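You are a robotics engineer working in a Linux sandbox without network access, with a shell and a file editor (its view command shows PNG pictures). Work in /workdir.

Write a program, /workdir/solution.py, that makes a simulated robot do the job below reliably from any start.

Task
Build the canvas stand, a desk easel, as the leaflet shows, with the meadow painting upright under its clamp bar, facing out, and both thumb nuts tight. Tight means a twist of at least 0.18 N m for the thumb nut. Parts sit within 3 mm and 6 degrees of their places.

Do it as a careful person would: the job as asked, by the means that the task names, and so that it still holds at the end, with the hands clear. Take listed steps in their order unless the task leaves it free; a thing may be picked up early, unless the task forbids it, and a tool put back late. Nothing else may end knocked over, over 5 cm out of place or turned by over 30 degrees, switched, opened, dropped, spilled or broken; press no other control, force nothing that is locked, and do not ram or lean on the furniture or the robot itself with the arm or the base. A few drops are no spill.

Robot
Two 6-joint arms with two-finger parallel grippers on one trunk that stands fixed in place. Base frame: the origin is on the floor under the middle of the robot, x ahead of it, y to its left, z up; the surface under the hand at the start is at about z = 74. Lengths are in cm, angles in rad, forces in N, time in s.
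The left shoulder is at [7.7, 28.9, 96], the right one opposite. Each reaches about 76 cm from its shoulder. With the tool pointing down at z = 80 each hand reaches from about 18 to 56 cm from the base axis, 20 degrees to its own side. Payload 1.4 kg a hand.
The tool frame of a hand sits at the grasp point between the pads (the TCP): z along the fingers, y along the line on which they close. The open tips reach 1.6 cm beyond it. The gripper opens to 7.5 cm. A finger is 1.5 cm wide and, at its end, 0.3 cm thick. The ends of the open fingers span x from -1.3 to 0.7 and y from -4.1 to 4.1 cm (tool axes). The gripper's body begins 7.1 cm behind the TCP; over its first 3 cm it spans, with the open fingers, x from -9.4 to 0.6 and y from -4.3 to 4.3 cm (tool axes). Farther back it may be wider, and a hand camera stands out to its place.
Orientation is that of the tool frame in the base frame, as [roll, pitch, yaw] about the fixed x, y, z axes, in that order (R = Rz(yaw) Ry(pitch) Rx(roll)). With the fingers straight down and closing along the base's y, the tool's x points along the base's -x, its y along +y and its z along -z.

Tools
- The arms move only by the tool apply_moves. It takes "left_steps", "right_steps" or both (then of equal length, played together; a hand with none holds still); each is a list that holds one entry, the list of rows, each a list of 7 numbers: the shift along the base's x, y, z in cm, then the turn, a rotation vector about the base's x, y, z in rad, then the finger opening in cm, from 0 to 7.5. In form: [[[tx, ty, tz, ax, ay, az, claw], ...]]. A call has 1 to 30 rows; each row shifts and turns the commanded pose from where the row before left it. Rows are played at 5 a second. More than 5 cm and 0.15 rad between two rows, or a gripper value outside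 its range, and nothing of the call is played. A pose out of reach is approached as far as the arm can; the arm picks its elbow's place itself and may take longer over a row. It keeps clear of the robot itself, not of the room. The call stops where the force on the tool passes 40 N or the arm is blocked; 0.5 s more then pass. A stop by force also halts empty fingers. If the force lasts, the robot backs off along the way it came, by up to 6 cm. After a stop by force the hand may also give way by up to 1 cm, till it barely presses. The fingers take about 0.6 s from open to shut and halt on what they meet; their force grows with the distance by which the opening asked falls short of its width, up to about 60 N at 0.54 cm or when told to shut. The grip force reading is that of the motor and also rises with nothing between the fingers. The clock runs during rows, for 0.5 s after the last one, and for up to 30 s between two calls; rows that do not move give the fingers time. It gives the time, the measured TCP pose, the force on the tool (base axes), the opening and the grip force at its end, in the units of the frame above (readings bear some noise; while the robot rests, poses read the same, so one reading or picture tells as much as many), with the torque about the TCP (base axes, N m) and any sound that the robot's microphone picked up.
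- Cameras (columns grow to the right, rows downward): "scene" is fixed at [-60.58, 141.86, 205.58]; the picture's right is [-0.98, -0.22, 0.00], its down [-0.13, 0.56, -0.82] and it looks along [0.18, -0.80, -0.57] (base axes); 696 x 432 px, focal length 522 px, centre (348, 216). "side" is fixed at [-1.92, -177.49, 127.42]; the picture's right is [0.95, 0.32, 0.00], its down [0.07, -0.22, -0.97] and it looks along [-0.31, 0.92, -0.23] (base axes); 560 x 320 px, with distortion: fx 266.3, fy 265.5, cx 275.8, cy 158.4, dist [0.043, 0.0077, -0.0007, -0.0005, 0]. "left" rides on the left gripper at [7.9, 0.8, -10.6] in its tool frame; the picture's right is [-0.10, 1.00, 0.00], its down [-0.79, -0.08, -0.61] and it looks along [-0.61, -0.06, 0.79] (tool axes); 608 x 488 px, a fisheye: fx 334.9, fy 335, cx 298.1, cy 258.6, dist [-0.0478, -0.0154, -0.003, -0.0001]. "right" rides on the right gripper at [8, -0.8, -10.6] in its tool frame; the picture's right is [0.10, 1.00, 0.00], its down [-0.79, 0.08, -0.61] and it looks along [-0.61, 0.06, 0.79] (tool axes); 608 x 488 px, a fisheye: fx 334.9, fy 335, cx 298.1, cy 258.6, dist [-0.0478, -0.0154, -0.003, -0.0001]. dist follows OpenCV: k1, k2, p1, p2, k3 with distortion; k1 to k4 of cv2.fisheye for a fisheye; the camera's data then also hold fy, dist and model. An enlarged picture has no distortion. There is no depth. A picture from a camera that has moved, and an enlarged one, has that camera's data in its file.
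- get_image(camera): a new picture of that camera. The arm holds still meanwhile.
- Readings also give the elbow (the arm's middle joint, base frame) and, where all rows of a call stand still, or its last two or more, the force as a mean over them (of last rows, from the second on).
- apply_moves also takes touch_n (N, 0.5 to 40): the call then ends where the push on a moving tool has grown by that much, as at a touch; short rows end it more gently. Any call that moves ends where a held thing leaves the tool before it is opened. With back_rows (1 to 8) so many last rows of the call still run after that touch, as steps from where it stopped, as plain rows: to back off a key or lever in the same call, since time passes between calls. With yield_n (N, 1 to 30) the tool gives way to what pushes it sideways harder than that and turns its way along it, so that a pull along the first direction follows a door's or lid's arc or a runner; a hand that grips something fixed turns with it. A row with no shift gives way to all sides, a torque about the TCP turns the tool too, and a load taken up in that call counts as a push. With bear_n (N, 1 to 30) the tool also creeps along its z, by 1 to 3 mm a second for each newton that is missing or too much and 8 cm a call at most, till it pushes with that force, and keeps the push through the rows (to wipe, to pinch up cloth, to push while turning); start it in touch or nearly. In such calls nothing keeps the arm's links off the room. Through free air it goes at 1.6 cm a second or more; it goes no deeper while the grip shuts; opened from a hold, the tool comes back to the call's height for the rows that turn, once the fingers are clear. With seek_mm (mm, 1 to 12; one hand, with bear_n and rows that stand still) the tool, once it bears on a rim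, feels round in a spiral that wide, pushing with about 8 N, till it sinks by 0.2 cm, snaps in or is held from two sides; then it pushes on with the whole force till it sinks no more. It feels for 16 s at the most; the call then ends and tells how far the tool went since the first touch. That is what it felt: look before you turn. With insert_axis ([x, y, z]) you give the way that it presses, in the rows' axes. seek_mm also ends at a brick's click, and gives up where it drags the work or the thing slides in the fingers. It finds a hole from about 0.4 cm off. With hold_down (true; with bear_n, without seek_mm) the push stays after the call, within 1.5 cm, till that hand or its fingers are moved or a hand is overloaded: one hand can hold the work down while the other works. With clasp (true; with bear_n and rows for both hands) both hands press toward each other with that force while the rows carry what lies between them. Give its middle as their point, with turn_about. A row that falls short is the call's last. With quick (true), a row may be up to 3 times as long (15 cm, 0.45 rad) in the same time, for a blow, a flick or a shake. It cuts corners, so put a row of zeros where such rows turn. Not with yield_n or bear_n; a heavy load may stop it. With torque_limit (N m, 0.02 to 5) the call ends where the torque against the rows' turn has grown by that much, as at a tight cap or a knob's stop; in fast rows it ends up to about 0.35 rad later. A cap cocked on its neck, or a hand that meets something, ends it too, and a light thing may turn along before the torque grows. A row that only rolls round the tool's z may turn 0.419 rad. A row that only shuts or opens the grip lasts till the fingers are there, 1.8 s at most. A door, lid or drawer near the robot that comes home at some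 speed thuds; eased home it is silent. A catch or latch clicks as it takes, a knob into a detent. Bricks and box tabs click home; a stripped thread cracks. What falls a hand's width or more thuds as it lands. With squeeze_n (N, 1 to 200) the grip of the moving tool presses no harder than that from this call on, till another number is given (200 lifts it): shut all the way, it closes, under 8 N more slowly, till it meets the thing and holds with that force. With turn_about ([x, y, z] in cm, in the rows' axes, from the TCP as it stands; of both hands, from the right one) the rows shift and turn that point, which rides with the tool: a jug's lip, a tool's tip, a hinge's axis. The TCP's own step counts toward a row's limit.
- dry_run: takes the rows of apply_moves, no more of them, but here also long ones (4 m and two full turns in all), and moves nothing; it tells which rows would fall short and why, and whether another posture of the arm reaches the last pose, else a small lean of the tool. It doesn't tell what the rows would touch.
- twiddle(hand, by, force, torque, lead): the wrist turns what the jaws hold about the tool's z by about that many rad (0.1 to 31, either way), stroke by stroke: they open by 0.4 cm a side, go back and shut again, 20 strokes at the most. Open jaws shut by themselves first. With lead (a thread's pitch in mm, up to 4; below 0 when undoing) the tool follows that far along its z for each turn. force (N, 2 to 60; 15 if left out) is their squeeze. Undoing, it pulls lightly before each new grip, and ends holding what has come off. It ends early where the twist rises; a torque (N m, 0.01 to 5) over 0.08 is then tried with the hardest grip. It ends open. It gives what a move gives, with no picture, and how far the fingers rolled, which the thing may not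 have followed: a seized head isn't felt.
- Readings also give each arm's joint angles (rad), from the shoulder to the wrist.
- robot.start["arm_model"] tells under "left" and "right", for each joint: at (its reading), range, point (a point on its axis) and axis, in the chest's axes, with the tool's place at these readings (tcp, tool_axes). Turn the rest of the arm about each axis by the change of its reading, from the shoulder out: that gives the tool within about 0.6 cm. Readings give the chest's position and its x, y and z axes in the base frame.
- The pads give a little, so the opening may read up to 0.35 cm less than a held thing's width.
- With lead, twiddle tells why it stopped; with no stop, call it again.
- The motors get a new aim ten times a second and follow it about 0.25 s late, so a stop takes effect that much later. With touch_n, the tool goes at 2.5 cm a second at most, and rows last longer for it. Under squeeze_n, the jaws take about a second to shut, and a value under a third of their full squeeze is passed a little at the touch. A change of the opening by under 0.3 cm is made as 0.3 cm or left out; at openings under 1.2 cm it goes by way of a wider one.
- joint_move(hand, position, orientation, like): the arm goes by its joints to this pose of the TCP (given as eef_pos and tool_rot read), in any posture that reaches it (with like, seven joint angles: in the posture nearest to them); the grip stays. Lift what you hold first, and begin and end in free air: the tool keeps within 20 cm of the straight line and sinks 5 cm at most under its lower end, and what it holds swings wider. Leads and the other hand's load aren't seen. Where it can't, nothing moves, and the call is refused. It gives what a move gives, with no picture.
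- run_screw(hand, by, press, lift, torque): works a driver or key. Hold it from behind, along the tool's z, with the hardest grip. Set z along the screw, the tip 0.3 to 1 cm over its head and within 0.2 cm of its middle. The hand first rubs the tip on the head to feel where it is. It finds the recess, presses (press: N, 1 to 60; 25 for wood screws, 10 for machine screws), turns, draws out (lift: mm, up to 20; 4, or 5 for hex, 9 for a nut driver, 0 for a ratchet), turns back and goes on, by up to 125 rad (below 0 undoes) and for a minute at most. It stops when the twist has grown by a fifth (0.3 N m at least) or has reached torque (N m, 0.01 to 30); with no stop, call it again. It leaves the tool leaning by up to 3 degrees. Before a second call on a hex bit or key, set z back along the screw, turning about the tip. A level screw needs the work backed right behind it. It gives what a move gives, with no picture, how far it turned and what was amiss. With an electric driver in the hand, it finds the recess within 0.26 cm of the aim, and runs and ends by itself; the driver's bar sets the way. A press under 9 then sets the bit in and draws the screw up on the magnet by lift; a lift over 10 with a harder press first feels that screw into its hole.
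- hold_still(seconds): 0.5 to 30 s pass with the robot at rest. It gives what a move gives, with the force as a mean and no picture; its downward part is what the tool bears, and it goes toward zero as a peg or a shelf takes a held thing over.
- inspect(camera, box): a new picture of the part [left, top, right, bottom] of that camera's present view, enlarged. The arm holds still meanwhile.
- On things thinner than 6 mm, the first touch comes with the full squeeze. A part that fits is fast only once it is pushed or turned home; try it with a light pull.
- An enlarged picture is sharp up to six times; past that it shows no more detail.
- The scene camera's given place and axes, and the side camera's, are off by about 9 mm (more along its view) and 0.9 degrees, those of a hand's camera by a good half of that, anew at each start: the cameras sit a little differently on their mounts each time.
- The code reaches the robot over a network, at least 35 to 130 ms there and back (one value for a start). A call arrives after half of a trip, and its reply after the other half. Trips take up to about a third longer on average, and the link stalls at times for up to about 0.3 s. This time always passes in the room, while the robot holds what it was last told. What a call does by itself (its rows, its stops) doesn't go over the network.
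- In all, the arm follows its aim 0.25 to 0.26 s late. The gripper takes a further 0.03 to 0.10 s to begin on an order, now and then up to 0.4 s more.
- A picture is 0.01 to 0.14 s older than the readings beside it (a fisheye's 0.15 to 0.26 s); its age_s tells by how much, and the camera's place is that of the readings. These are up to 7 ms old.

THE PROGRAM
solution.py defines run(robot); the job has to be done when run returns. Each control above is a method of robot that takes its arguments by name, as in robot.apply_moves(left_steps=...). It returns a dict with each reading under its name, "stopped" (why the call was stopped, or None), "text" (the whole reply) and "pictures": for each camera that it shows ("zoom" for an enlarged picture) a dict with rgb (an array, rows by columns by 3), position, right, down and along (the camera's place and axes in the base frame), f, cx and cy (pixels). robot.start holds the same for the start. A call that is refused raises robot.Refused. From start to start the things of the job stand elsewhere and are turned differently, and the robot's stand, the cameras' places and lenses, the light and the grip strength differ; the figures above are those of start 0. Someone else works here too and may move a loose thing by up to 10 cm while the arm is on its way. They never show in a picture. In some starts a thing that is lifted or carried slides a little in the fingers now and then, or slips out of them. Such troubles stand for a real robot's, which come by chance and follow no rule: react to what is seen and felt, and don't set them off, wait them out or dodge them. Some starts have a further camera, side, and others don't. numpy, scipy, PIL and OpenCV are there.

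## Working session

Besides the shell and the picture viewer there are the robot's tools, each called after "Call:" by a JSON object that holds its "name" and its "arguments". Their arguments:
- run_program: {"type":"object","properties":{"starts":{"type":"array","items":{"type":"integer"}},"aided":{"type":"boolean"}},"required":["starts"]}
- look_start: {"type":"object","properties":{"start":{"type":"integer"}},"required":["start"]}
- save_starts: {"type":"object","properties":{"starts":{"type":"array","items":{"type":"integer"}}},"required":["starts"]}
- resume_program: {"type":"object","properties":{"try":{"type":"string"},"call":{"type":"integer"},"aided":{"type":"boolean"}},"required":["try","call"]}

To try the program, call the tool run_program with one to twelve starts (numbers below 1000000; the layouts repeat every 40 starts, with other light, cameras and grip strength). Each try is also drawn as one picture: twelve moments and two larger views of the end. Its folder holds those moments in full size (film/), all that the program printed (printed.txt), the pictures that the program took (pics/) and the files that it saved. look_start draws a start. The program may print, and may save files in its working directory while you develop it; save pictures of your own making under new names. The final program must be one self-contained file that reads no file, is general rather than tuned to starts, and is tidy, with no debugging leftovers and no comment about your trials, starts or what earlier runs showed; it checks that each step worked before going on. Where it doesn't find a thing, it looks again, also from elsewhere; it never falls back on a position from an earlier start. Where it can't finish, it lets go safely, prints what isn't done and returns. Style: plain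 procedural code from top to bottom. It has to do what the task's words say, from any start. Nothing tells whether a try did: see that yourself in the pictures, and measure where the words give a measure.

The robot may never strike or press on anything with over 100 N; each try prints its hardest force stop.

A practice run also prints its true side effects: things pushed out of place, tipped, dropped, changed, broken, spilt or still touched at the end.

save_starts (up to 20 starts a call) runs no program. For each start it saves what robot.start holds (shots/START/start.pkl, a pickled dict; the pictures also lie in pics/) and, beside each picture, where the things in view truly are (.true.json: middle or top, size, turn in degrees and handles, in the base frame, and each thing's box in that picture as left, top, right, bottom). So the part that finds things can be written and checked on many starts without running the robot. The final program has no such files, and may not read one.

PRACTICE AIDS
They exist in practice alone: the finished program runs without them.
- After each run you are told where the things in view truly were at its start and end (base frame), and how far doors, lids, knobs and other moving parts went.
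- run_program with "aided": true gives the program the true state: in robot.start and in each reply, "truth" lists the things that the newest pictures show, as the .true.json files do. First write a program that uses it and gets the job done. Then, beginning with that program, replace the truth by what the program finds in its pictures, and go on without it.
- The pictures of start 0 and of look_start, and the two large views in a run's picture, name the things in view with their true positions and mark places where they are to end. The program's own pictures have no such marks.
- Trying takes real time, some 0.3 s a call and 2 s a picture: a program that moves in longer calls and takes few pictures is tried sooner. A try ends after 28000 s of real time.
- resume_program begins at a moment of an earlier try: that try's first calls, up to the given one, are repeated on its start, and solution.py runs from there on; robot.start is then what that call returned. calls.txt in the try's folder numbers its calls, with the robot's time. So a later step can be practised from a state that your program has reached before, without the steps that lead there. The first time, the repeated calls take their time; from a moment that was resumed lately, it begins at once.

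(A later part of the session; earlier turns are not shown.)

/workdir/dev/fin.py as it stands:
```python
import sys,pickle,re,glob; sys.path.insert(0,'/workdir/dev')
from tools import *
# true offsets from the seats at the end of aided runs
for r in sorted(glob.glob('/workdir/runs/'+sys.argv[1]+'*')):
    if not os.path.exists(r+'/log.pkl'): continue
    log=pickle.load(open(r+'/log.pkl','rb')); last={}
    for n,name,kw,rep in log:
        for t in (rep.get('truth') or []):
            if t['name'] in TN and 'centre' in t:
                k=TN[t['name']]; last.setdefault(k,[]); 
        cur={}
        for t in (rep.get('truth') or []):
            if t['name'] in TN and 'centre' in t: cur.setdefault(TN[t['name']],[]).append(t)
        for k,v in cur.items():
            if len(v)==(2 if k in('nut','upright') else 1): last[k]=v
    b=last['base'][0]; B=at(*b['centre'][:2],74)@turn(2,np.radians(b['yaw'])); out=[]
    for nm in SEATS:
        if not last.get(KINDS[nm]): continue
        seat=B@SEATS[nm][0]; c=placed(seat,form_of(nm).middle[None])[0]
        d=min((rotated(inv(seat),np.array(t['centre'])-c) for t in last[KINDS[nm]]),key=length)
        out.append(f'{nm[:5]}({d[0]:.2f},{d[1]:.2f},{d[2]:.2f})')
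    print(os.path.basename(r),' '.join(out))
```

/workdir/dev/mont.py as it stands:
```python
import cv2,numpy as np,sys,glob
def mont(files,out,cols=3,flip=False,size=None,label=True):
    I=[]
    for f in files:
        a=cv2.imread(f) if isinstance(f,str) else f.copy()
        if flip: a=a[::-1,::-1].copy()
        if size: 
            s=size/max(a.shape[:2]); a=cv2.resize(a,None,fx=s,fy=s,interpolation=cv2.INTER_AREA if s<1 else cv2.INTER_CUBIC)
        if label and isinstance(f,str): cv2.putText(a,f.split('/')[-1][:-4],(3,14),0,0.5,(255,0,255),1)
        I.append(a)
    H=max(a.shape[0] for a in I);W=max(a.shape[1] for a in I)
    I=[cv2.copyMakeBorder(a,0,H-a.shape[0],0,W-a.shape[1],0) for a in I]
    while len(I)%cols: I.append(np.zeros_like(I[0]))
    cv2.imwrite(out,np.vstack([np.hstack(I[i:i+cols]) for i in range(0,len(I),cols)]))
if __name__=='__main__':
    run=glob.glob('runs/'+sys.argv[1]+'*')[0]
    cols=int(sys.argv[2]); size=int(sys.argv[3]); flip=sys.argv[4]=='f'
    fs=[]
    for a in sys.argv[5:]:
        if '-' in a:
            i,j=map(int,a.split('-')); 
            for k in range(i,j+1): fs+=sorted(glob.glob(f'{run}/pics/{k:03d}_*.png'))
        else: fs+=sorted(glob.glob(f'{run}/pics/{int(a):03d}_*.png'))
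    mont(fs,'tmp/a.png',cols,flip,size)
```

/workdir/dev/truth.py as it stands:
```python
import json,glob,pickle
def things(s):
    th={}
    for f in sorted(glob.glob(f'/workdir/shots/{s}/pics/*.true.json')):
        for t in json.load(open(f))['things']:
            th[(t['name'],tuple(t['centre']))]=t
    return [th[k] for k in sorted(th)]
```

```bash
cd /workdir; cat src/6_planning.py; sed -n 1,40p src/1_geometry.py; cat dev/fl.sh; cat dev/trace.py | head -60; ls runs | tail -12
```

```text
# ------------------------------------------------------------------------------------ reach and room

TRUNK = shape([box(at(3, 0, 82), (28, 87, 10), None), box(at(-5, 0, 100), (10, 10, 120), None),
               box(at(6, 30, 94), (11, 11, 16), None), box(at(6, -30, 94), (11, 11, 16), None),
               box(at(65, 76, 88), (60, 16, 28), None), box(at(65, -76, 88), (60, 16, 28), None)])
BALL_SLACK = np.r_[0.3 * (HAND_BALLS[:, 4] == 0), [0.8] * len(ARM_BALLS)]
FLOOR_CREDIT = np.r_[0.15 * (HAND_BALLS[:, 2] > 0), [0] * len(ARM_BALLS)]  # fingertips may go nearer to the table
OUTER_BALLS = np.r_[np.arange(len(HAND_BALLS)), np.arange(3, len(ARM_BALLS)) + len(HAND_BALLS)]
HORIZON = 4.0
HOME = {hand: np.array([0.55 * SIDE[hand], -0.55, 1.95, 1.25, 0, 0]) for hand in HANDS}


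def reach(hand, T):
    """True joint angles for tool poses, and the room (about in rad) that is left to the arm's limits."""
    offsets, _, flange = S.x[ARM_SLOT[hand]].reshape(6, 6)[:3]
    joints, stretch = arm_joints(true_root(hand), T @ inv(nudge(flange)))
    read = joints - offsets
    return joints, np.minimum(np.minimum(read - JOINT_LOW, JOINT_HIGH - read).min(-1), stretch / 5)


def layout(*without):
    """Shapes and world poses of the things that lie or stand about."""
    return [(form_of(name), where(name) if name in S.things else thing.pose) for name, thing in {**S.last_seen, **S.things}.items()
            if name not in without and thing.parent not in (*HANDS, *without) and (name in S.things or thing.parent == "table")]


def stand_before(name, site):
    """Shapes and world poses of the stand at a site, as it is when this part's turn comes."""
    earlier = list(SEATS)[:list(SEATS).index(name)] if name in SEATS else []
    return [(form_of("base"), site)] + [(form_of(part), site @ SEATS[part][0]) for part in earlier]


def gap_to(form, T, points, radii=0.0):
    """How far balls stay from a thing, up to the horizon."""
    radii, gaps = np.broadcast_to(radii, points.shape[:-1]), np.full(points.shape[:-1], HORIZON)
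    near = length(points - placed(T, form.middle[None])) < form.reach + HORIZON + radii
    gaps[near] = np.minimum(depth_to(T @ form.poses, form.half, form.corner, points[near]).min(0) - radii[near], HORIZON)
    return gaps.min(-1)


def arm_gap(hand, joints, opening, world):
    """How far an arm stays from the table, the trunk and the things."""
    centres, radii = ball_centres(hand, joints, opening)[..., OUTER_BALLS, :], (BALL_RADII + BALL_SLACK)[OUTER_BALLS]
    as_read = arm_frames(S.arm[hand].root, joints - S.x[ARM_SLOT[hand]][:6])[-1]  # the robot's own guard goes by this
    gaps = [(centres[..., 2] - TABLE_Z - radii + FLOOR_CREDIT[OUTER_BALLS]).min(-1), gap_to(TRUNK, EYE, centres, radii),
            gap_to(TRUNK, EYE, placed(as_read, gripper_points(opening)), HAND_BALLS[:, 3] + 0.5)]
    return np.minimum.reduce(gaps + [gap_to(form, T, centres, radii) for form, T in world])


def thing_gap(name, poses, world):
    """How far a thing in each of these poses stays from the trunk and the other things."""
    form = form_of(name)
    skin = placed(poses, form.skin[::2])
    gaps = gap_to(TRUNK, EYE, skin)
    for other, T in world:
        near = length(placed(poses, form.middle[None]) - placed(T, other.middle[None]))[..., 0] \
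            < form.reach + other.reach + HORIZON
        if near.any():
            theirs = placed(inv(poses[near]) @ T, other.skin[::3])
            gaps[near] = np.minimum.reduce([gaps[near], gap_to(other, T, skin[near]), gap_to(form, EYE, theirs)])
    return gaps


def bulk(hand, joints, load=True):
    """An arm and what it holds as balls: centres and radii."""
    centres = [ball_centres(hand, joints, S.arm[hand].opening)]
    for name in children(hand) if load else ():
        centres.append(placed(true_frames(hand, joints)[-1] @ S.things[name].pose, form_of(name).skin[::6]))
    centres = np.concatenate(centres, -2)
    return centres, np.r_[BALL_RADII, np.zeros(centres.shape[-2] - len(BALL_RADII))]


def balls_gap(mine, my_radii, theirs, their_radii):
    squares = dot(mine, mine)[..., None] + dot(theirs, theirs)[..., None, :] - 2 * mine @ np.swapaxes(theirs, -1, -2)
    return ((np.sqrt(np.maximum(squares, 0)) - their_radii).min(-1) - my_radii).min(-1)


def mutual_gap(hand, joints, others, load=True):
    """How far an arm stays from the other arm in any of the given postures."""
    mine = bulk(hand, joints)
    return np.minimum.reduce([balls_gap(*mine, *bulk(OTHER[hand], other, load)) for other in np.atleast_2d(others)])


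def travel_gap(hand, joints, world):
    """The least gap of an arm with its load in these postures."""
    gaps = np.minimum(arm_gap(hand, joints, S.arm[hand].opening, world),
                      mutual_gap(hand, joints, true_joints(OTHER[hand])) - 2)
    for name in children(hand):
        poses = true_frames(hand, joints)[-1] @ S.things[name].pose
        skin = placed(poses, form_of(name).skin[::3])
        links = ball_centres(hand, joints, 0)[..., len(HAND_BALLS):len(HAND_BALLS) + 11, :]
        gaps = np.minimum.reduce([gaps, thing_gap(name, poses, world), skin[..., 2].min(-1) - TABLE_Z,
                                  length(skin[..., None, :] - links[..., None, :, :]).min((-1, -2)) - 4.5])
    return gaps


def waypoints(hand, start, goal, world, margin):
    """Postures to go by: ways out of a cramped start and goal, and a scatter between them with the arm raised."""
    low, high, count = JOINT_LOW + 0.15, JOINT_HIGH - 0.15, 500
    groups = []
    for end in (start, goal):
        near = np.clip(end + S.random.uniform(0.05, 0.25, (200, 1)) * S.random.normal(size=(200, 6)), low, high)
        groups.append(near[np.argsort(3 * np.abs(near - end).max(1) - travel_gap(hand, near, world))[:10]])
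    vias = start + S.random.uniform(0, 1, (count, 1)) * (goal - start) + S.random.uniform(0, 1, (count, 1)) * (
        S.random.normal(size=(count, 6)) * 0.6 - (0, 0.7, 0, 0, 0, 0))
    vias = np.clip(vias, low + (0, 0.45, 0.55, 0, 0, 0), high)
    return np.vstack([start, goal, *groups, vias[travel_gap(hand, vias, world) > margin + 0.5][:70]])


def route(hand, goal, margin=2.5):
    """Joint waypoints from where the arm is to the goal, clear of everything; None if none is found."""
    world, start = layout(), true_joints(hand)
    ends = travel_gap(hand, np.array([start, goal]), world)

    def free(a, b):
        way = np.linspace(a, b, int(np.abs(b - a).max() / 0.025) + 2)
        need = np.minimum.reduce([margin + 0 * way[:, 0], ends[0] - 0.3 + 6 * np.abs(way - start).max(1),
                                  ends[1] - 0.3 + 6 * np.abs(way - goal).max(1)])
        return all((travel_gap(hand, way[part], world) >= need[part]).all()
                   for part in (slice(2, None, 5), slice(None)) if len(way[part]))

    if mutual_gap(hand, goal, true_joints(OTHER[hand]), load=False) < 1.5:
        return None
    if free(start, goal):
        return np.array([goal])
    nodes, checked = waypoints(hand, start, goal, world, margin), set()
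    effort = length((nodes[:, None] - nodes) * (1.5, 1.5, 1.2, 0.7, 0.7, 0.5)) + 0.2
    for _ in range(200):
        before, path = dijkstra(effort, indices=1, return_predecessors=True)[1], [0]
        while path[-1] != 1 and before[0] >= 0:
            path.append(before[path[-1]])
        for a, b in zip(path, path[1:]):
            if (a, b) not in checked and not free(nodes[a], nodes[b]):
                effort[[a, b]] *= 1.04
                effort[:, [a, b]] *= 1.04
                effort[a, b] = effort[b, a] = np.inf
                break
            checked.add((a, b))
        else:
            return nodes[path[1:]] if len(path) > 1 else None
    return None
"""Build the canvas stand with the meadow painting in it.

The hand cameras find the parts by fitting their shapes to the pictures; the same fits calibrate
both arms.  A small planner picks arms, grasps and paths.  Every step is checked by sight or feel.
Lengths are in cm, angles in rad, forces in N; poses are 4 x 4 matrices and may come in stacks.
"""
from contextlib import suppress
from copy import deepcopy
from types import SimpleNamespace

import cv2
import numpy as np
from scipy.sparse.csgraph import dijkstra
from scipy.spatial.transform import Rotation

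PI = np.pi
EYE = np.eye(4)
HANDS = ("left", "right")
OTHER = {"left": "right", "right": "left"}
SIDE = {"left": 1, "right": -1}
TABLE_Z = 74.0

S = SimpleNamespace()  # everything the program knows; filled by begin()


class Trouble(Exception):
    """A step did not work out; the text says what went wrong."""


# ------------------------------------------------------------------------------------ geometry

def length(v):
    return np.sqrt((np.asarray(v) ** 2).sum(-1))


def unit(v):
    return np.asarray(v) / (length(v)[..., None] + 1e-12)


def dot(a, b):
#!/bin/bash
# fl.sh RUN from to [width] [keep-regex]: full log with bystanders trimmed
awk -v a=$2 -v b=$3 '{ if (match($0,/^\[ *[0-9]+/)) n=substr($0,2,RLENGTH-1)+0; if (n>=a && n<=b) print }' /workdir/runs/$1/dbg.txt | grep -v -e CHECKP -e discover -e ' find ' -e '< fetch' -e '< present' -e '> fetch' -e '> present' -e next_move | python3 -c "
import sys,re
keep=sys.argv[1]
for l in sys.stdin:
    if 'absorb' in l: l=re.sub(r'([a-z][a-z ]*?[a-z12])=[-0-9./]+ ',lambda m:m.group(0) if re.search(keep,m.group(1)) else '',l.replace('  ',' ; ').replace('zoom ','zoom ; '))
    print(l.rstrip()[:int(sys.argv[2])])
" "${5:-base}" ${4:-130}
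for _n in ('survey','place_base','clear_site','present','take','hand_over','put_down','mount','drag','screw'): traced(_n,True)
for _n in ('choose_site','fetch','find','view','post_watcher','next_move','let_go','confirm','tighten'): traced(_n)
_glide=glide
def glide(hand,goal,*a,**k):
    n=D.n; r=_glide(hand,goal,*a,**k); e=step_of(inv(goal)@where(hand))
    dbg(f'  glide {hand} calls {D.n-n} err',(where(hand)-goal)[:3,3],np.degrees(e[:3]),'F',S.reply[hand+'_ft_force']); return r
_set_claw=set_claw
def set_claw(hand,o,*a):
    _set_claw(hand,o,*a); dbg(f'  claw {hand} {o:.2f} ->',S.arm[hand].opening,S.reply[hand+'_grasp_force'])
031_start65
031_start8
032_start1
032_start10
032_start15
032_start17
032_start2
032_start25
032_start35
032_start6
032_start8
032_start9
```

```bash
cd /workdir; python3 dev/fin.py 032 2>&1 | cut -c1-220 | head -40; grep -n -e '> mount' -e Setback runs/032_start2/dbg.txt | tail -5; grep -n -e '> mount' -e Setback runs/032_start17/dbg.txt
```

```text
032_start1 uprig(0.07,0.31,0.14) uprig(-0.07,0.39,0.15) ledge(0.01,0.14,0.07) back (-0.04,0.15,0.04) paint(-0.02,0.46,0.03) clamp(0.01,0.07,-0.00) head (0.01,0.24,0.14) nut 1(0.05,0.11,0.14) nut 2(-0.13,0.10,0.14) cup(0.
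032_start10 uprig(0.01,0.40,0.15) uprig(-0.04,0.41,0.16) ledge(0.02,0.14,0.07) back (-0.03,0.17,0.05) paint(-0.12,0.45,0.03) clamp(-0.05,0.12,0.01) head (-0.00,0.17,0.13) nut 1(0.08,0.13,0.15) nut 2(-0.06,0.17,0.16) cup(
032_start15 uprig(0.10,0.32,0.14) uprig(-0.00,0.42,0.16) ledge(-0.00,0.09,0.07) back (-0.00,0.12,0.04) paint(-0.00,0.45,0.02) clamp(-0.00,0.07,-0.00) head (-0.10,0.17,0.13) nut 1(-0.00,0.10,0.14) nut 2(-0.00,0.10,0.14) c
032_start17 uprig(0.04,0.31,0.14) uprig(-0.05,0.43,0.16) ledge(-0.06,0.09,0.07) back (0.03,0.12,0.04) paint(-0.48,0.33,0.00) clamp(0.04,0.01,0.29) head (0.07,0.28,0.15) nut 1(0.06,0.10,0.14) nut 2(-0.03,0.11,0.15) cup(0.
032_start2 uprig(0.02,0.27,0.13) uprig(-0.01,0.32,0.14) ledge(-0.02,0.10,0.07) back (-0.01,0.05,0.02) paint(-0.06,0.37,0.01) clamp(-0.02,-0.00,-0.02) head (-0.01,0.21,0.14) nut 1(-0.03,0.07,0.14) nut 2(-0.05,0.12,0.15) c
032_start25 uprig(-0.00,0.29,0.13) uprig(0.01,0.39,0.15) ledge(0.04,0.10,0.07) back (-0.02,0.08,0.03) paint(0.08,0.39,0.01) clamp(-0.02,0.12,0.01) head (-0.03,0.16,0.13) nut 1(0.08,0.01,0.12) nut 2(-0.03,0.06,0.13) cup(0
032_start35 uprig(-0.04,0.31,0.14) uprig(-0.03,0.44,0.16) ledge(0.01,0.09,0.07) back (-0.05,0.12,0.04) paint(0.07,0.46,0.03) clamp(-0.05,0.07,-0.00) head (-0.05,0.18,0.13) nut 1(-0.06,0.09,0.14) nut 2(-12.06,0.09,0.14) c
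032_start6 uprig(0.02,0.44,0.16) uprig(0.01,0.35,0.14) ledge(-80.33,-1.11,-6.75) back (-34.24,-16.36,-89.07) paint(-17.09,13.33,-4.81) clamp(-30.65,28.53,-14.35) head (-8.16,11.74,-20.94) nut 1(14.78,8.23,-22.88) nut 2(2
032_start8 uprig(-0.01,0.40,0.15) uprig(-0.15,0.33,0.14) ledge(-16.69,-22.35,-10.49) back (-53.80,28.56,-8.69) paint(-72.89,15.48,-4.43) clamp(-62.31,29.77,-14.09) head (-73.39,33.93,-16.27) nut 1(-33.63,27.60,-18.80) nu
032_start9 uprig(-0.07,0.30,0.14) uprig(-0.14,0.41,0.16) ledge(-0.13,0.06,0.06) back (-0.13,0.07,0.03) paint(0.03,0.40,0.02) clamp(-0.04,0.10,0.00) head (-0.02,0.15,0.12) nut 1(-0.04,0.03,0.13) nut 2(-0.11,0.15,0.15) cup
632:[ 448  829.4] > mount clamp bar
689:[ 489  897.4] > mount head rail
748:[ 534  961.5] > mount nut 1
845:[ 640 1210.9] > mount nut 2
991:[ 774 1552.1] > mount cup
234:[ 114  243.6] > mount upright 1
330:[ 191  357.7] > mount upright 2
425:[ 256  469.9] > mount ledge
448:[ 265  484.9] PRINT Setback: the ledge left the fingers.
452:[ 265  484.9] > mount ledge
595:[ 362  642.6] > mount back rail
626:[ 378  674.7] PRINT Setback: the back rail is not where it was.
630:[ 379  677.3] > mount back rail
646:[ 386  693.1] PRINT Setback: the back rail is not where it was.
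650:[ 387  696.1] > mount back rail
666:[ 394  711.8] PRINT Setback: the back rail is not where it was.
670:[ 395  714.6] > mount back rail
760:[ 469  819.2] > mount painting
792:[ 496  896.3] PRINT Setback: the left hand does not get to the painting.
796:[ 498  901.4] > mount painting
929:[ 605 1096.6] > mount clamp bar
950:[ 617 1115.8] PRINT Setback: the clamp bar left the fingers.
954:[ 617 1115.8] > mount clamp bar
1069:[ 709 1260.0] > mount head rail
1154:[ 776 1362.4] > mount nut 1
1253:[ 881 1605.3] > mount nut 2
1375:[ 999 1881.1] > mount cup
```

```bash
cd /workdir; bash dev/fl.sh 032_start2 774 900 170 'cup|base' | tail -62
```

```text
[ 849 1675.2]    line_up [-0.24  0.16  1.51]
[ 850 1676.2]    line_up [-0.03  0.01  1.16]
[ 851 1677.3]    line_up [0.06 0.01 0.95]
[ 852 1678.5]    sink 0.55 lag 0.03 push 0.2 [-0.02  0.16  0.59] [0.0, 0.8, 0.9]
[ 853 1679.7]    sink 0.15 lag 0.21 push 3.9 [0.01 0.16 0.37] [3.0, -0.5, 4.6]
[ 854 1681.0]    sink -0.25 lag 0.51 push 5.6 [-0.11  0.08  0.26] [-3.2, 4.0, 6.3]
[ 856 1682.0] absorb right ; base=0.67/0.11 cup=0.52/0.14 0.7s
[ 857 1682.0] absorb left ; base=0.70/0.19 cup=0.06/0.14 0.7s
[ 857 1682.0]    after sink [-0.07 -0.05  0.35]
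[ 857 1682.0] > post_watcher cup 0.45
[ 858 1684.7]   claw right 7.50 -> 7.47 0.2
[ 858 1684.7] < post_watcher cup 0.45  3.0s
[ 859 1684.7] absorb right ; base=0.68/0.01 cup=0.54/0.03 0.2s
[ 860 1686.5]   glide left calls 1 err [ 0.06  0.12 -0.38] [-0.14  0.39 -0.12] F [0.2, -0.4, -1.0]
[ 861 1686.5] absorb right ; base=0.62/0.01 cup=0.42/0.00 0.9s
[ 862 1686.5] absorb left ; base=0.63/0.12 cup=0.14/0.01 0.9s
[ 863 1686.5] absorb right zoom ; base=0.52/0.00 cup=0.37/0.00 0.2s
[ 863 1686.5] > post_watcher cup 0.45
[ 864 1690.2]   claw right 7.50 -> 7.47 0.1
[ 865 1692.8] < post_watcher cup 0.45  2.9s
[ 866 1692.8] absorb right ; base=0.67/0.09 cup=0.37/0.10 0.4s
[ 867 1692.8] absorb left ; base=0.73/0.06 cup=0.27/0.00 1.0s
[ 868 1692.8] absorb right zoom ; base=0.39/0.00 cup=0.26/0.00 0.2s
[ 868 1692.8] > post_watcher cup 0.45
[ 869 1695.9]   claw right 7.50 -> 7.47 0.0
[ 870 1701.4] < post_watcher cup 0.45  6.8s
[ 871 1701.4] absorb right ; base=0.69/0.16 cup=0.36/0.16 0.6s
[ 872 1701.4] absorb left ; base=0.67/0.02 cup=0.20/0.00 1.0s
[ 873 1701.4] absorb right zoom ; base=0.25/0.00 cup=0.15/0.00 0.2s
[ 873 1701.4] > post_watcher cup 0.45
[ 874 1705.0]   claw right 7.50 -> 7.47 0.0
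[ 875 1708.4] < post_watcher cup 0.45  3.5s
[ 876 1708.4] absorb right ; base=0.70/0.12 cup=0.48/0.28 0.7s
[ 877 1708.4] absorb left ; base=0.68/0.06 cup=0.02/0.06 0.7s
[ 878 1708.4] absorb right zoom ; base=0.18/0.00 cup=0.13/0.00 0.2s
[ 878 1708.4]    line_up [-0.19 -0.01  0.94]
[ 879 1711.9]    line_up [0.11 0.14 0.67]
[ 880 1712.9]    line_up [0.25 0.01 0.53]
[ 881 1714.0]    line_up [0.06 0.04 0.65]
[ 882 1715.2]    sink 0.25 lag 0.14 push 2.1 [ 0.03 -0.2   0.39] [-4.8, 1.2, 0.9]
[ 883 1716.4]    sink -0.15 lag 0.2 push 1.1 [-0.08 -0.23  0.05] [1.8, -0.5, -0.1]
[ 884 1717.4]    sink -0.25 lag 0.29 push 2.6 [-0.19 -0.34  0.04] [4.5, -2.8, 1.4]
[ 886 1718.4] absorb right ; base=0.69/0.09 cup=0.45/0.07 1.7s
[ 887 1718.4] absorb left ; base=0.65/0.08 cup=0.04/0.03 0.7s
[ 887 1718.4]    after sink [-0.41 -0.49  0.23]
[ 887 1718.4] > let_go cup base
[ 888 1722.4]   claw left 4.91 -> 4.9 0.2
[ 889 1724.8]   glide left calls 1 err [ 0.07  0.16 -0.3 ] [-0.2   0.02 -0.13] F [0.6, -0.5, -1.5]
[ 890 1724.8] absorb left ; base=0.62/0.23 cup=0.16/0.23 0.5s
[ 890 1724.8] < let_go cup base  4.4s
[ 890 1724.8] > confirm cup 0.0
[ 890 1724.8] > view
[ 891 1726.8]   claw left 7.50 -> 7.5 0.1
[ 893 1730.7] absorb left ; base=0.77/0.19 cup=0.43/0.18 0.7s
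[ 893 1730.7] < view   4.2s
[ 893 1730.7] > view
[ 894 1732.5]   claw right 7.50 -> 7.47 0.1
[ 896 1736.7] absorb right ; base=0.57/0.10 cup=0.51/0.43 0.5s
[ 896 1736.7] < view   4.8s
[ 896 1736.7] < confirm cup 0.0 True 9.0s
[ 896 1736.7] < mount cup  260.3s
[ 898 1746.3] PRINT The stand is built.
```

```bash
cd /workdir; bash dev/fl.sh 032_start17 540 606 190 'painting|base' | tail -75
```

```text
[ 546 ; 999.7] absorb left ; base=0.69/0.06 painting=0.86/0.11 1.2s
[ 546  999.7] < hand_over painting  48.9s
[ 550 1019.3] absorb left ; base=0.73/0.04 painting=0.74/0.13 0.6s
[ 550 1019.3] > post_watcher painting 0.7
[ 551 1021.0]   claw right 7.50 -> 7.5 0.0
[ 552 1026.6] < post_watcher painting 0.7  7.4s
[ 553 1026.6] absorb right ; base=0.61/0.16 painting=0.72/0.50 0.6s
[ 554 1030.0]   glide left calls 1 err [ 0.12 -0.07 -0.1 ] [0.31 0.03 0.21] F [2.9, -0.6, 0.2]
[ 555 1030.0] absorb right ; base=0.57/0.01 painting=0.76/0.22 0.4s
[ 556 1030.0] absorb left ; base=0.82/0.13 painting=0.59/0.08 0.4s
[ 556 1030.0] > post_watcher painting 0.7
[ 557 1032.0]   claw right 7.50 -> 7.5 0.0
[ 558 1038.5] < post_watcher painting 0.7  9.3s
[ 559 1038.5] absorb right ; base=0.62/0.10 painting=0.81/0.37 0.9s
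[ 560 1038.5] absorb left ; base=0.82/0.07 painting=0.48/0.03 0.4s
[ 560 1038.5]    line_up [-0.32  0.11  1.53 -0.33 -0.02  1.72]
[ 561 1041.0]    line_up [0.16 0.17 1.25 0.16 0.11 1.46]
[ 562 1041.9]    line_up [ 0.1  -0.14  1.47  0.1  -0.17  1.52]
[ 563 1042.9]    line_up [-0.05 -0.13  1.2  -0.05 -0.14  1.19]
[ 564 1044.0]    line_up [-0.06 -0.08  1.1  -0.06 -0.09  1.08]
[ 565 1045.1]    sink 0.69 lag -0.03 push -0.7 [-0.04 -0.13  0.67 -0.04 -0.15  0.66] [-0.7, -0.9, -0.8]
[ 566 1046.3]    sink 0.29 lag -0.04 push -0.4 [ 0.05 -0.17  0.26  0.05 -0.16  0.24] [-3.7, -1.8, -1.0]
[ 567 1047.5]    sink -0.05 lag -0.0 push 0.1 [ 0.05 -0.16 -0.04  0.05 -0.12 -0.06] [-1.6, -0.5, -0.1]
[ 569 1048.4] absorb right ; base=0.66/0.10 painting=0.92/0.21 1.2s
[ 570 1048.4] absorb left ; base=0.83/0.10 painting=0.85/0.08 0.6s
[ 570 1048.4]    after sink [-0.57 -0.19  0.08 -0.57 -0.05 -0.29]
[ 570 1048.4] > post_watcher painting 0.7
[ 571 1051.0]   claw right 7.50 -> 7.5 0.1
[ 572 1052.4] < post_watcher painting 0.7  5.5s
[ 573 1052.4] absorb right ; base=0.72/0.14 painting=0.60/0.26 0.9s
[ 574 1054.8]   glide left calls 1 err [ 0.29 -0.07 -0.05] [-0.42 -0.27  0.17] F [2.1, 1.9, -1.4]
[ 575 1054.8] absorb right ; base=0.71/0.05 painting=0.84/0.29 1.3s
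[ 576 1054.8] absorb left ; base=0.82/0.07 painting=0.49/0.02 0.5s
[ 577 1054.8] absorb right zoom ; painting=0.82/0.01 0.3s
[ 578 1054.8] absorb right zoom ; painting=0.80/0.00 0.3s
[ 578 1054.8] > post_watcher painting 0.7
[ 579 1058.7]   claw right 7.50 -> 7.5 0.1
[ 580 1060.1] < post_watcher painting 0.7  3.7s
[ 581 1060.1] absorb right ; base=0.70/0.21 painting=0.88/0.18 1.4s
[ 582 1060.1] absorb left ; base=0.82/0.01 painting=0.46/0.01 0.5s
[ 583 1060.1] absorb right zoom ; painting=0.54/0.01 0.3s
[ 584 1060.1] absorb right zoom ; painting=0.00/0.00 0.2s
[ 584 1060.1]    line_up [ 0.35 -0.52  1.54  0.34 -0.45  1.75]
[ 585 1063.9]    line_up [ 0.33 -0.02  1.38  0.33 -0.01  1.52]
[ 586 1064.9]    line_up [0.06 0.03 1.42 0.06 0.01 1.47]
[ 587 1065.8]    line_up [ 0.01 -0.01  1.09  0.01  0.    1.09]
[ 588 1067.0]    sink 0.69 lag 0.09 push 0.8 [0.01 0.06 0.78 0.01 0.07 0.79] [2.7, 0.1, 0.3]
[ 589 1068.2]    sink 0.29 lag 0.17 push 0.1 [-0.02 -0.36  0.46 -0.02 -0.41  0.46] [-3.8, -0.6, -1.6]
[ 590 1069.3]    sink -0.05 lag 0.16 push 1.0 [ 0.07 -0.08  0.11  0.07 -0.11  0.1 ] [-1.9, -1.1, -0.3]
[ 592 1070.3] absorb right ; base=0.65/0.05 painting=0.85/0.22 2.2s
[ 593 1070.3] absorb left ; base=0.83/0.24 painting=0.73/0.03 1.1s
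[ 593 1070.3]    after sink [-0.09 -0.03  0.11 -0.09 -0.08  0.13]
[ 593 1070.3] > let_go painting base
[ 594 1073.6]   claw left 2.86 -> 2.86 0.0
[ 595 1076.0]   glide left calls 1 err [-0.06  0.01 -0.16] [ 0.07 -0.12 -0.48] F [0.3, -0.2, -1.2]
[ 596 1076.0] absorb left ; base=0.80/0.06 painting=0.27/0.05 0.6s
[ 596 1076.0] < let_go painting base  5.1s
[ 596 1076.0] > confirm painting 0.0
[ 596 1076.0] > view
[ 597 1077.9]   claw left 7.50 -> 7.5 0.1
[ 599 1081.2] absorb left ; base=0.65/0.03 painting=0.44/0.04 0.7s
[ 599 1081.2] < view   5.5s
[ 599 1081.2] > view
[ 600 1082.8]   claw left 7.50 -> 7.5 0.0
[ 602 1089.7] absorb left ; base=0.66/0.20 painting=0.27/0.16 0.8s
[ 602 1089.7] < view   8.2s
[ 602 1089.7] > view
[ 603 1091.5]   claw left 7.50 -> 7.5 0.1
[ 605 1096.6] absorb left ; base=0.84/0.08 painting=0.83/0.34 0.5s
[ 605 1096.6] < view   6.1s
[ 605 1096.6] < confirm painting 0.0 True 19.8s
[ 605 1096.6] < mount painting  309.4s
[ 605 1096.6] > mount clamp bar
[ 605 1096.6] > take right clamp bar
[ 606 1098.9]   claw right 6.90 -> 6.9 0.1
```

```bash
cd /workdir; cat dev/fin.py; cat dev/hook.py | head -90; sed -n 1,60p dev/tools.py
```

```text
import sys,pickle,re,glob; sys.path.insert(0,'/workdir/dev')
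from tools import *
# true offsets from the seats at the end of aided runs
for r in sorted(glob.glob('/workdir/runs/'+sys.argv[1]+'*')):
    if not os.path.exists(r+'/log.pkl'): continue
    log=pickle.load(open(r+'/log.pkl','rb')); last={}
    for n,name,kw,rep in log:
        for t in (rep.get('truth') or []):
            if t['name'] in TN and 'centre' in t:
                k=TN[t['name']]; last.setdefault(k,[]); 
        cur={}
        for t in (rep.get('truth') or []):
            if t['name'] in TN and 'centre' in t: cur.setdefault(TN[t['name']],[]).append(t)
        for k,v in cur.items():
            if len(v)==(2 if k in('nut','upright') else 1): last[k]=v
    b=last['base'][0]; B=at(*b['centre'][:2],74)@turn(2,np.radians(b['yaw'])); out=[]
    for nm in SEATS:
        if not last.get(KINDS[nm]): continue
        seat=B@SEATS[nm][0]; c=placed(seat,form_of(nm).middle[None])[0]
        d=min((rotated(inv(seat),np.array(t['centre'])-c) for t in last[KINDS[nm]]),key=length)
        out.append(f'{nm[:5]}({d[0]:.2f},{d[1]:.2f},{d[2]:.2f})')
    print(os.path.basename(r),' '.join(out))


# =============================== DEV HOOK (never in the final program)
import pickle, time, os, copy, traceback, builtins
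np.set_printoptions(precision=2, suppress=True, linewidth=200)
D = SimpleNamespace(n=0, log=[], truth=None, t0=time.time(), clock=0, pics=0)
TN={'easel base':'base','easel upright':'upright','easel ledge':'ledge','back rail':'back rail','clamp bar':'clamp bar','head rail':'head rail','thumb nut':'nut','small brush cup':'cup','poppy meadow painting':'painting','canvas rest':'rest','leaflet':'leaflet'}
_f=open('dbg.txt','w')
def dbg(*a):
    builtins.print(f'[{D.n:4d} {D.clock:6.1f}]',*a,file=_f,flush=True)
def print(*a):
    builtins.print(f'[{D.n}]',*a); dbg('PRINT',*a)
class Proxy:
    def __init__(s,r): s.r=r; s.start=r.start; s.Refused=r.Refused
    def __getattr__(s,name):
        f=getattr(s.r,name)
        def call(**kw):
            if time.time()-D.t0>LIMIT: raise SystemError('dev time limit')
            rep=f(**kw); D.n+=1
            D.clock=rep.get('clock',D.clock)
            if rep.get('truth') is not None: D.truth=rep['truth']
            D.log.append((D.n,name,kw,{k:v for k,v in rep.items() if k!='pictures'}))
            if rep.get('stopped'): dbg('STOPPED',name,rep['stopped'])
            return rep
        return call
def snapshot():
    return copy.deepcopy({k:v for k,v in vars(S).items() if k not in('robot',)})
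def overlay(pic,scale=1.5):
    im=cv2.resize(pic.lens['rgb'][:,:,::-1],None,fx=scale,fy=scale,interpolation=cv2.INTER_CUBIC)
    sol=scenery(S.x) if S.things else None
    for n in list(S.things):
        e=find_edges(pic,n,S.x,2,sol)
        if e is None: continue
        u=project(pic.lens,placed(relative_chain(pic,n,S.x)[0],e.points))
        good=(np.abs(e.offset)<1.3)*e.weight*np.clip(e.agree/0.15,0,1)/np.where(e.rim,1,.4)
        for p,g,r in zip((u+.5)*scale-.5,good,e.rim):
            cv2.circle(im,(int(p[0]*16),int(p[1]*16)),int(13*scale**.5),((255,0,255) if r else (255,255,0)) if g>.5 else (0,0,255),-1,cv2.LINE_AA,4)
    return im[::-1,::-1].copy()
def box_centre(n):
    p=placed(where(n),form_of(n).skin); return (p.min(0)+p.max(0))/2
def compare(names=None):
    if not D.truth: return ''
    th=D.truth['things'] if isinstance(D.truth,dict) else D.truth
    out=[]
    for n in (names or S.things):
        c=[t for t in th if TN.get(t['name'])==KINDS[n] and 'centre' in t]
        if c and n in S.things:
            d=min((middle_of(n)-np.array(t['centre']) for t in c),key=length)
            out.append(f'{n}:({d[0]:.1f},{d[1]:.1f},{d[2]:.1f})')
    return ' '.join(out)
_absorb=absorb
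def absorb(pic,*a,**k):
    t=time.time()
    os.makedirs('st',exist_ok=True)
    pickle.dump((pic.hand,pic.lens,{k_:v for k_,v in snapshot().items() if k_ not in('floor','grey_votes','reply')},a,k),open(f'st/{D.n:04d}.pkl','wb'))
    before={n:relative_chain(pic,n,S.x)[0] for n in S.things}
    sh=_absorb(pic,*a,**k)
    mv={n:length((relative_chain(pic,n,S.x)[0]@at(*form_of(n).middle)-before[n]@at(*form_of(n).middle))[:3,3]) for n in sh if n in S.things}
    dbg('absorb',pic.hand,'zoom' if pic.lens.get('model')!='fisheye' else '',' '.join(f'{n}={v:.2f}'+(f'/{mv[n]:.2f}' if n in mv else '') for n,v in sh.items()),f'{time.time()-t:.1f}s')
    os.makedirs('ov',exist_ok=True); cv2.imwrite(f'ov/{D.n:04d}.jpg',overlay(pic),[1,85])
    return sh
_discover=discover
def discover(pic,name,*a,**k):
    r=_discover(pic,name,*a,**k); dbg('  discover',name,r,np.round(where(name)[2,:3]) if r else '',compare([name]) if name in S.things else '')
    if name in S.things: cv2.imwrite(f'ov/{D.n:04d}.jpg',overlay(pic),[1,85])
    return r
def checkpoint(tag):
    dbg('CHECKPOINT',tag,compare()); pickle.dump(snapshot(),open(f'ck_{D.n}.pkl','wb'))
def traced(name,ck=False):
    f=globals().get(name)
    if f is None: return
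    def g(*a,**k):
        t=time.time(); args=' '.join(str(v) for v in a if isinstance(v,(str,int,float)))
        if ck: checkpoint(name+' '+args)
        dbg('>',name,args)
        try: r=f(*a,**k)
        except Trouble as e:
            dbg('<',name,args,'TROUBLE',e); raise
        dbg('<',name,args,r if isinstance(r,(str,float,bool,int)) else '',f'{time.time()-t:.1f}s'); return r
    globals()[name]=g
_begin=begin
def begin(robot):
    if RESUME:
        vars(S).update(pickle.load(open(f'/workdir/runs/{RESUME[0]}/ck_{RESUME[1]}.pkl','rb'))); D.n=RESUME[1]
        robot.start=pickle.load(open(f'/workdir/runs/{RESUME[0]}/start.pkl','rb')); S.robot=robot
    else: _begin(robot)
    pickle.dump(robot.start,open('start.pkl','wb'))
_run=run
def run(robot):
    try: _run(Proxy(robot))
import sys,pickle,time,os
sys.path.insert(0,'/workdir/tmp'); sys.path.insert(0,'/workdir/dev')
import prog as G
from prog import *
from truth import things
from mont import mont
np.set_printoptions(precision=3,suppress=True,linewidth=200)
TN={'easel base':'base','easel upright':'upright','easel ledge':'ledge','back rail':'back rail','clamp bar':'clamp bar','head rail':'head rail','thumb nut':'nut','small brush cup':'cup','poppy meadow painting':'painting','canvas rest':'rest','leaflet':'leaflet'}
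def true_pose(t):
    k=TN[t['name']]; f=SHAPES[k]; c=t['centre']; R=turn(2,np.radians(t['yaw']))
    if k=='leaflet': return at(c[0],c[1],74)@R
    if k=='painting': return at(c[0],c[1],74.8)@R
    if k=='upright': return at(c[0],c[1],74.6)@R@turn(0,-PI/2)@at(z=-11.55)
    return at(c[0],c[1],0)@R@f.lies[0]
def truth_poses(s):
    out={}
    for t in things(s):
        k=TN[t['name']]; n=k if k in KINDS else (k+' 1' if k+' 1' not in out else k+' 2')
        out[n]=true_pose(t)
    return out
def load_start(s):
    return SimpleNamespace(start=pickle.load(open(f'/workdir/shots/{s}/start.pkl','rb')))
def overlay(pic,names=None,scale=1,x=None,flip=True):
    x=S.x if x is None else x
    im=cv2.resize(pic.lens['rgb'][:,:,::-1],None,fx=scale,fy=scale,interpolation=cv2.INTER_CUBIC)
    sol=scenery(x) if S.things else None
    for n in (names or list(S.things)):
        e=find_edges(pic,n,x,2,sol)
        if e is None: continue
        u=project(pic.lens,placed(relative_chain(pic,n,x)[0],e.points))
        good=(np.abs(e.offset)<1.3)*e.weight*np.clip(e.agree/0.15,0,1)/np.where(e.rim,1,.4)
        for p,g,r in zip((u+.5)*scale-.5,good,e.rim):
            cv2.circle(im,(int(p[0]*16),int(p[1]*16)),int(13*scale**.5),((255,0,255) if r else (255,255,0)) if g>.5 else (0,0,255),-1,cv2.LINE_AA,4)
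    return im[::-1,::-1].copy() if flip else im
import glob
def run_dir(r): return '/workdir/runs/'+r if os.path.isdir('/workdir/runs/'+r) else sorted(glob.glob('/workdir/runs/'+r+'*'))[0]
def load_st(r,n):
    h,lens,st,a,k=pickle.load(open(f'{run_dir(r)}/st/{n:04d}.pkl','rb'))
    vars(S).update(st); return prepare(h,lens)
def load_ck(r,n):
    vars(S).update(pickle.load(open(f'{run_dir(r)}/ck_{n}.pkl','rb')))
    S.robot=SimpleNamespace(start=pickle.load(open(f'{run_dir(r)}/start.pkl','rb')))
def st_list(r): return [int(f[-8:-4]) for f in sorted(glob.glob(run_dir(r)+'/st/*.pkl'))]
def fmt(sh): return ' '.join(f'{n}={v:.2f}' for n,v in sh.items())
def plan_view(title='',k=5):
    im=np.full((int(95*k),int(130*k),3),235,np.uint8)
    px=lambda p:np.stack([(65-p[...,1])*k,(95-p[...,0])*k],-1).astype(np.int32)
    for h in (30,-30):
        for r in (50,60,70): cv2.circle(im,tuple(px(np.array([6,h])).tolist()),r*k,(200,200,200),1)
    cv2.rectangle(im,tuple(px(np.array([17,43])).tolist()),tuple(px(np.array([0,-43])).tolist()),(80,80,80),-1)
    if getattr(S,'site',None) is not None: cv2.polylines(im,[cv2.convexHull(px(placed(S.site,form_of('base').skin)))],True,(0,0,255),1)
    for n in S.things:
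        f=form_of(n); c={'leaflet':(255,255,255),'clamp bar':(60,140,60),'ledge':(40,60,120),'head rail':(40,60,120),'painting':(200,150,50),'cup':(180,180,180),'nut':(0,190,220)}.get(KINDS[n],(110,170,210))
        for T,h in zip(where(n)@f.poses,f.half):
            hull=cv2.convexHull(px(placed(T,np.stack(grid(*[(-a,a) for a in h]),-1)))); cv2.fillConvexPoly(im,hull,c); cv2.polylines(im,[hull],True,(0,0,0),1)
    cv2.putText(im,str(title),(5,20),0,0.7,(0,0,0),2); return im
```

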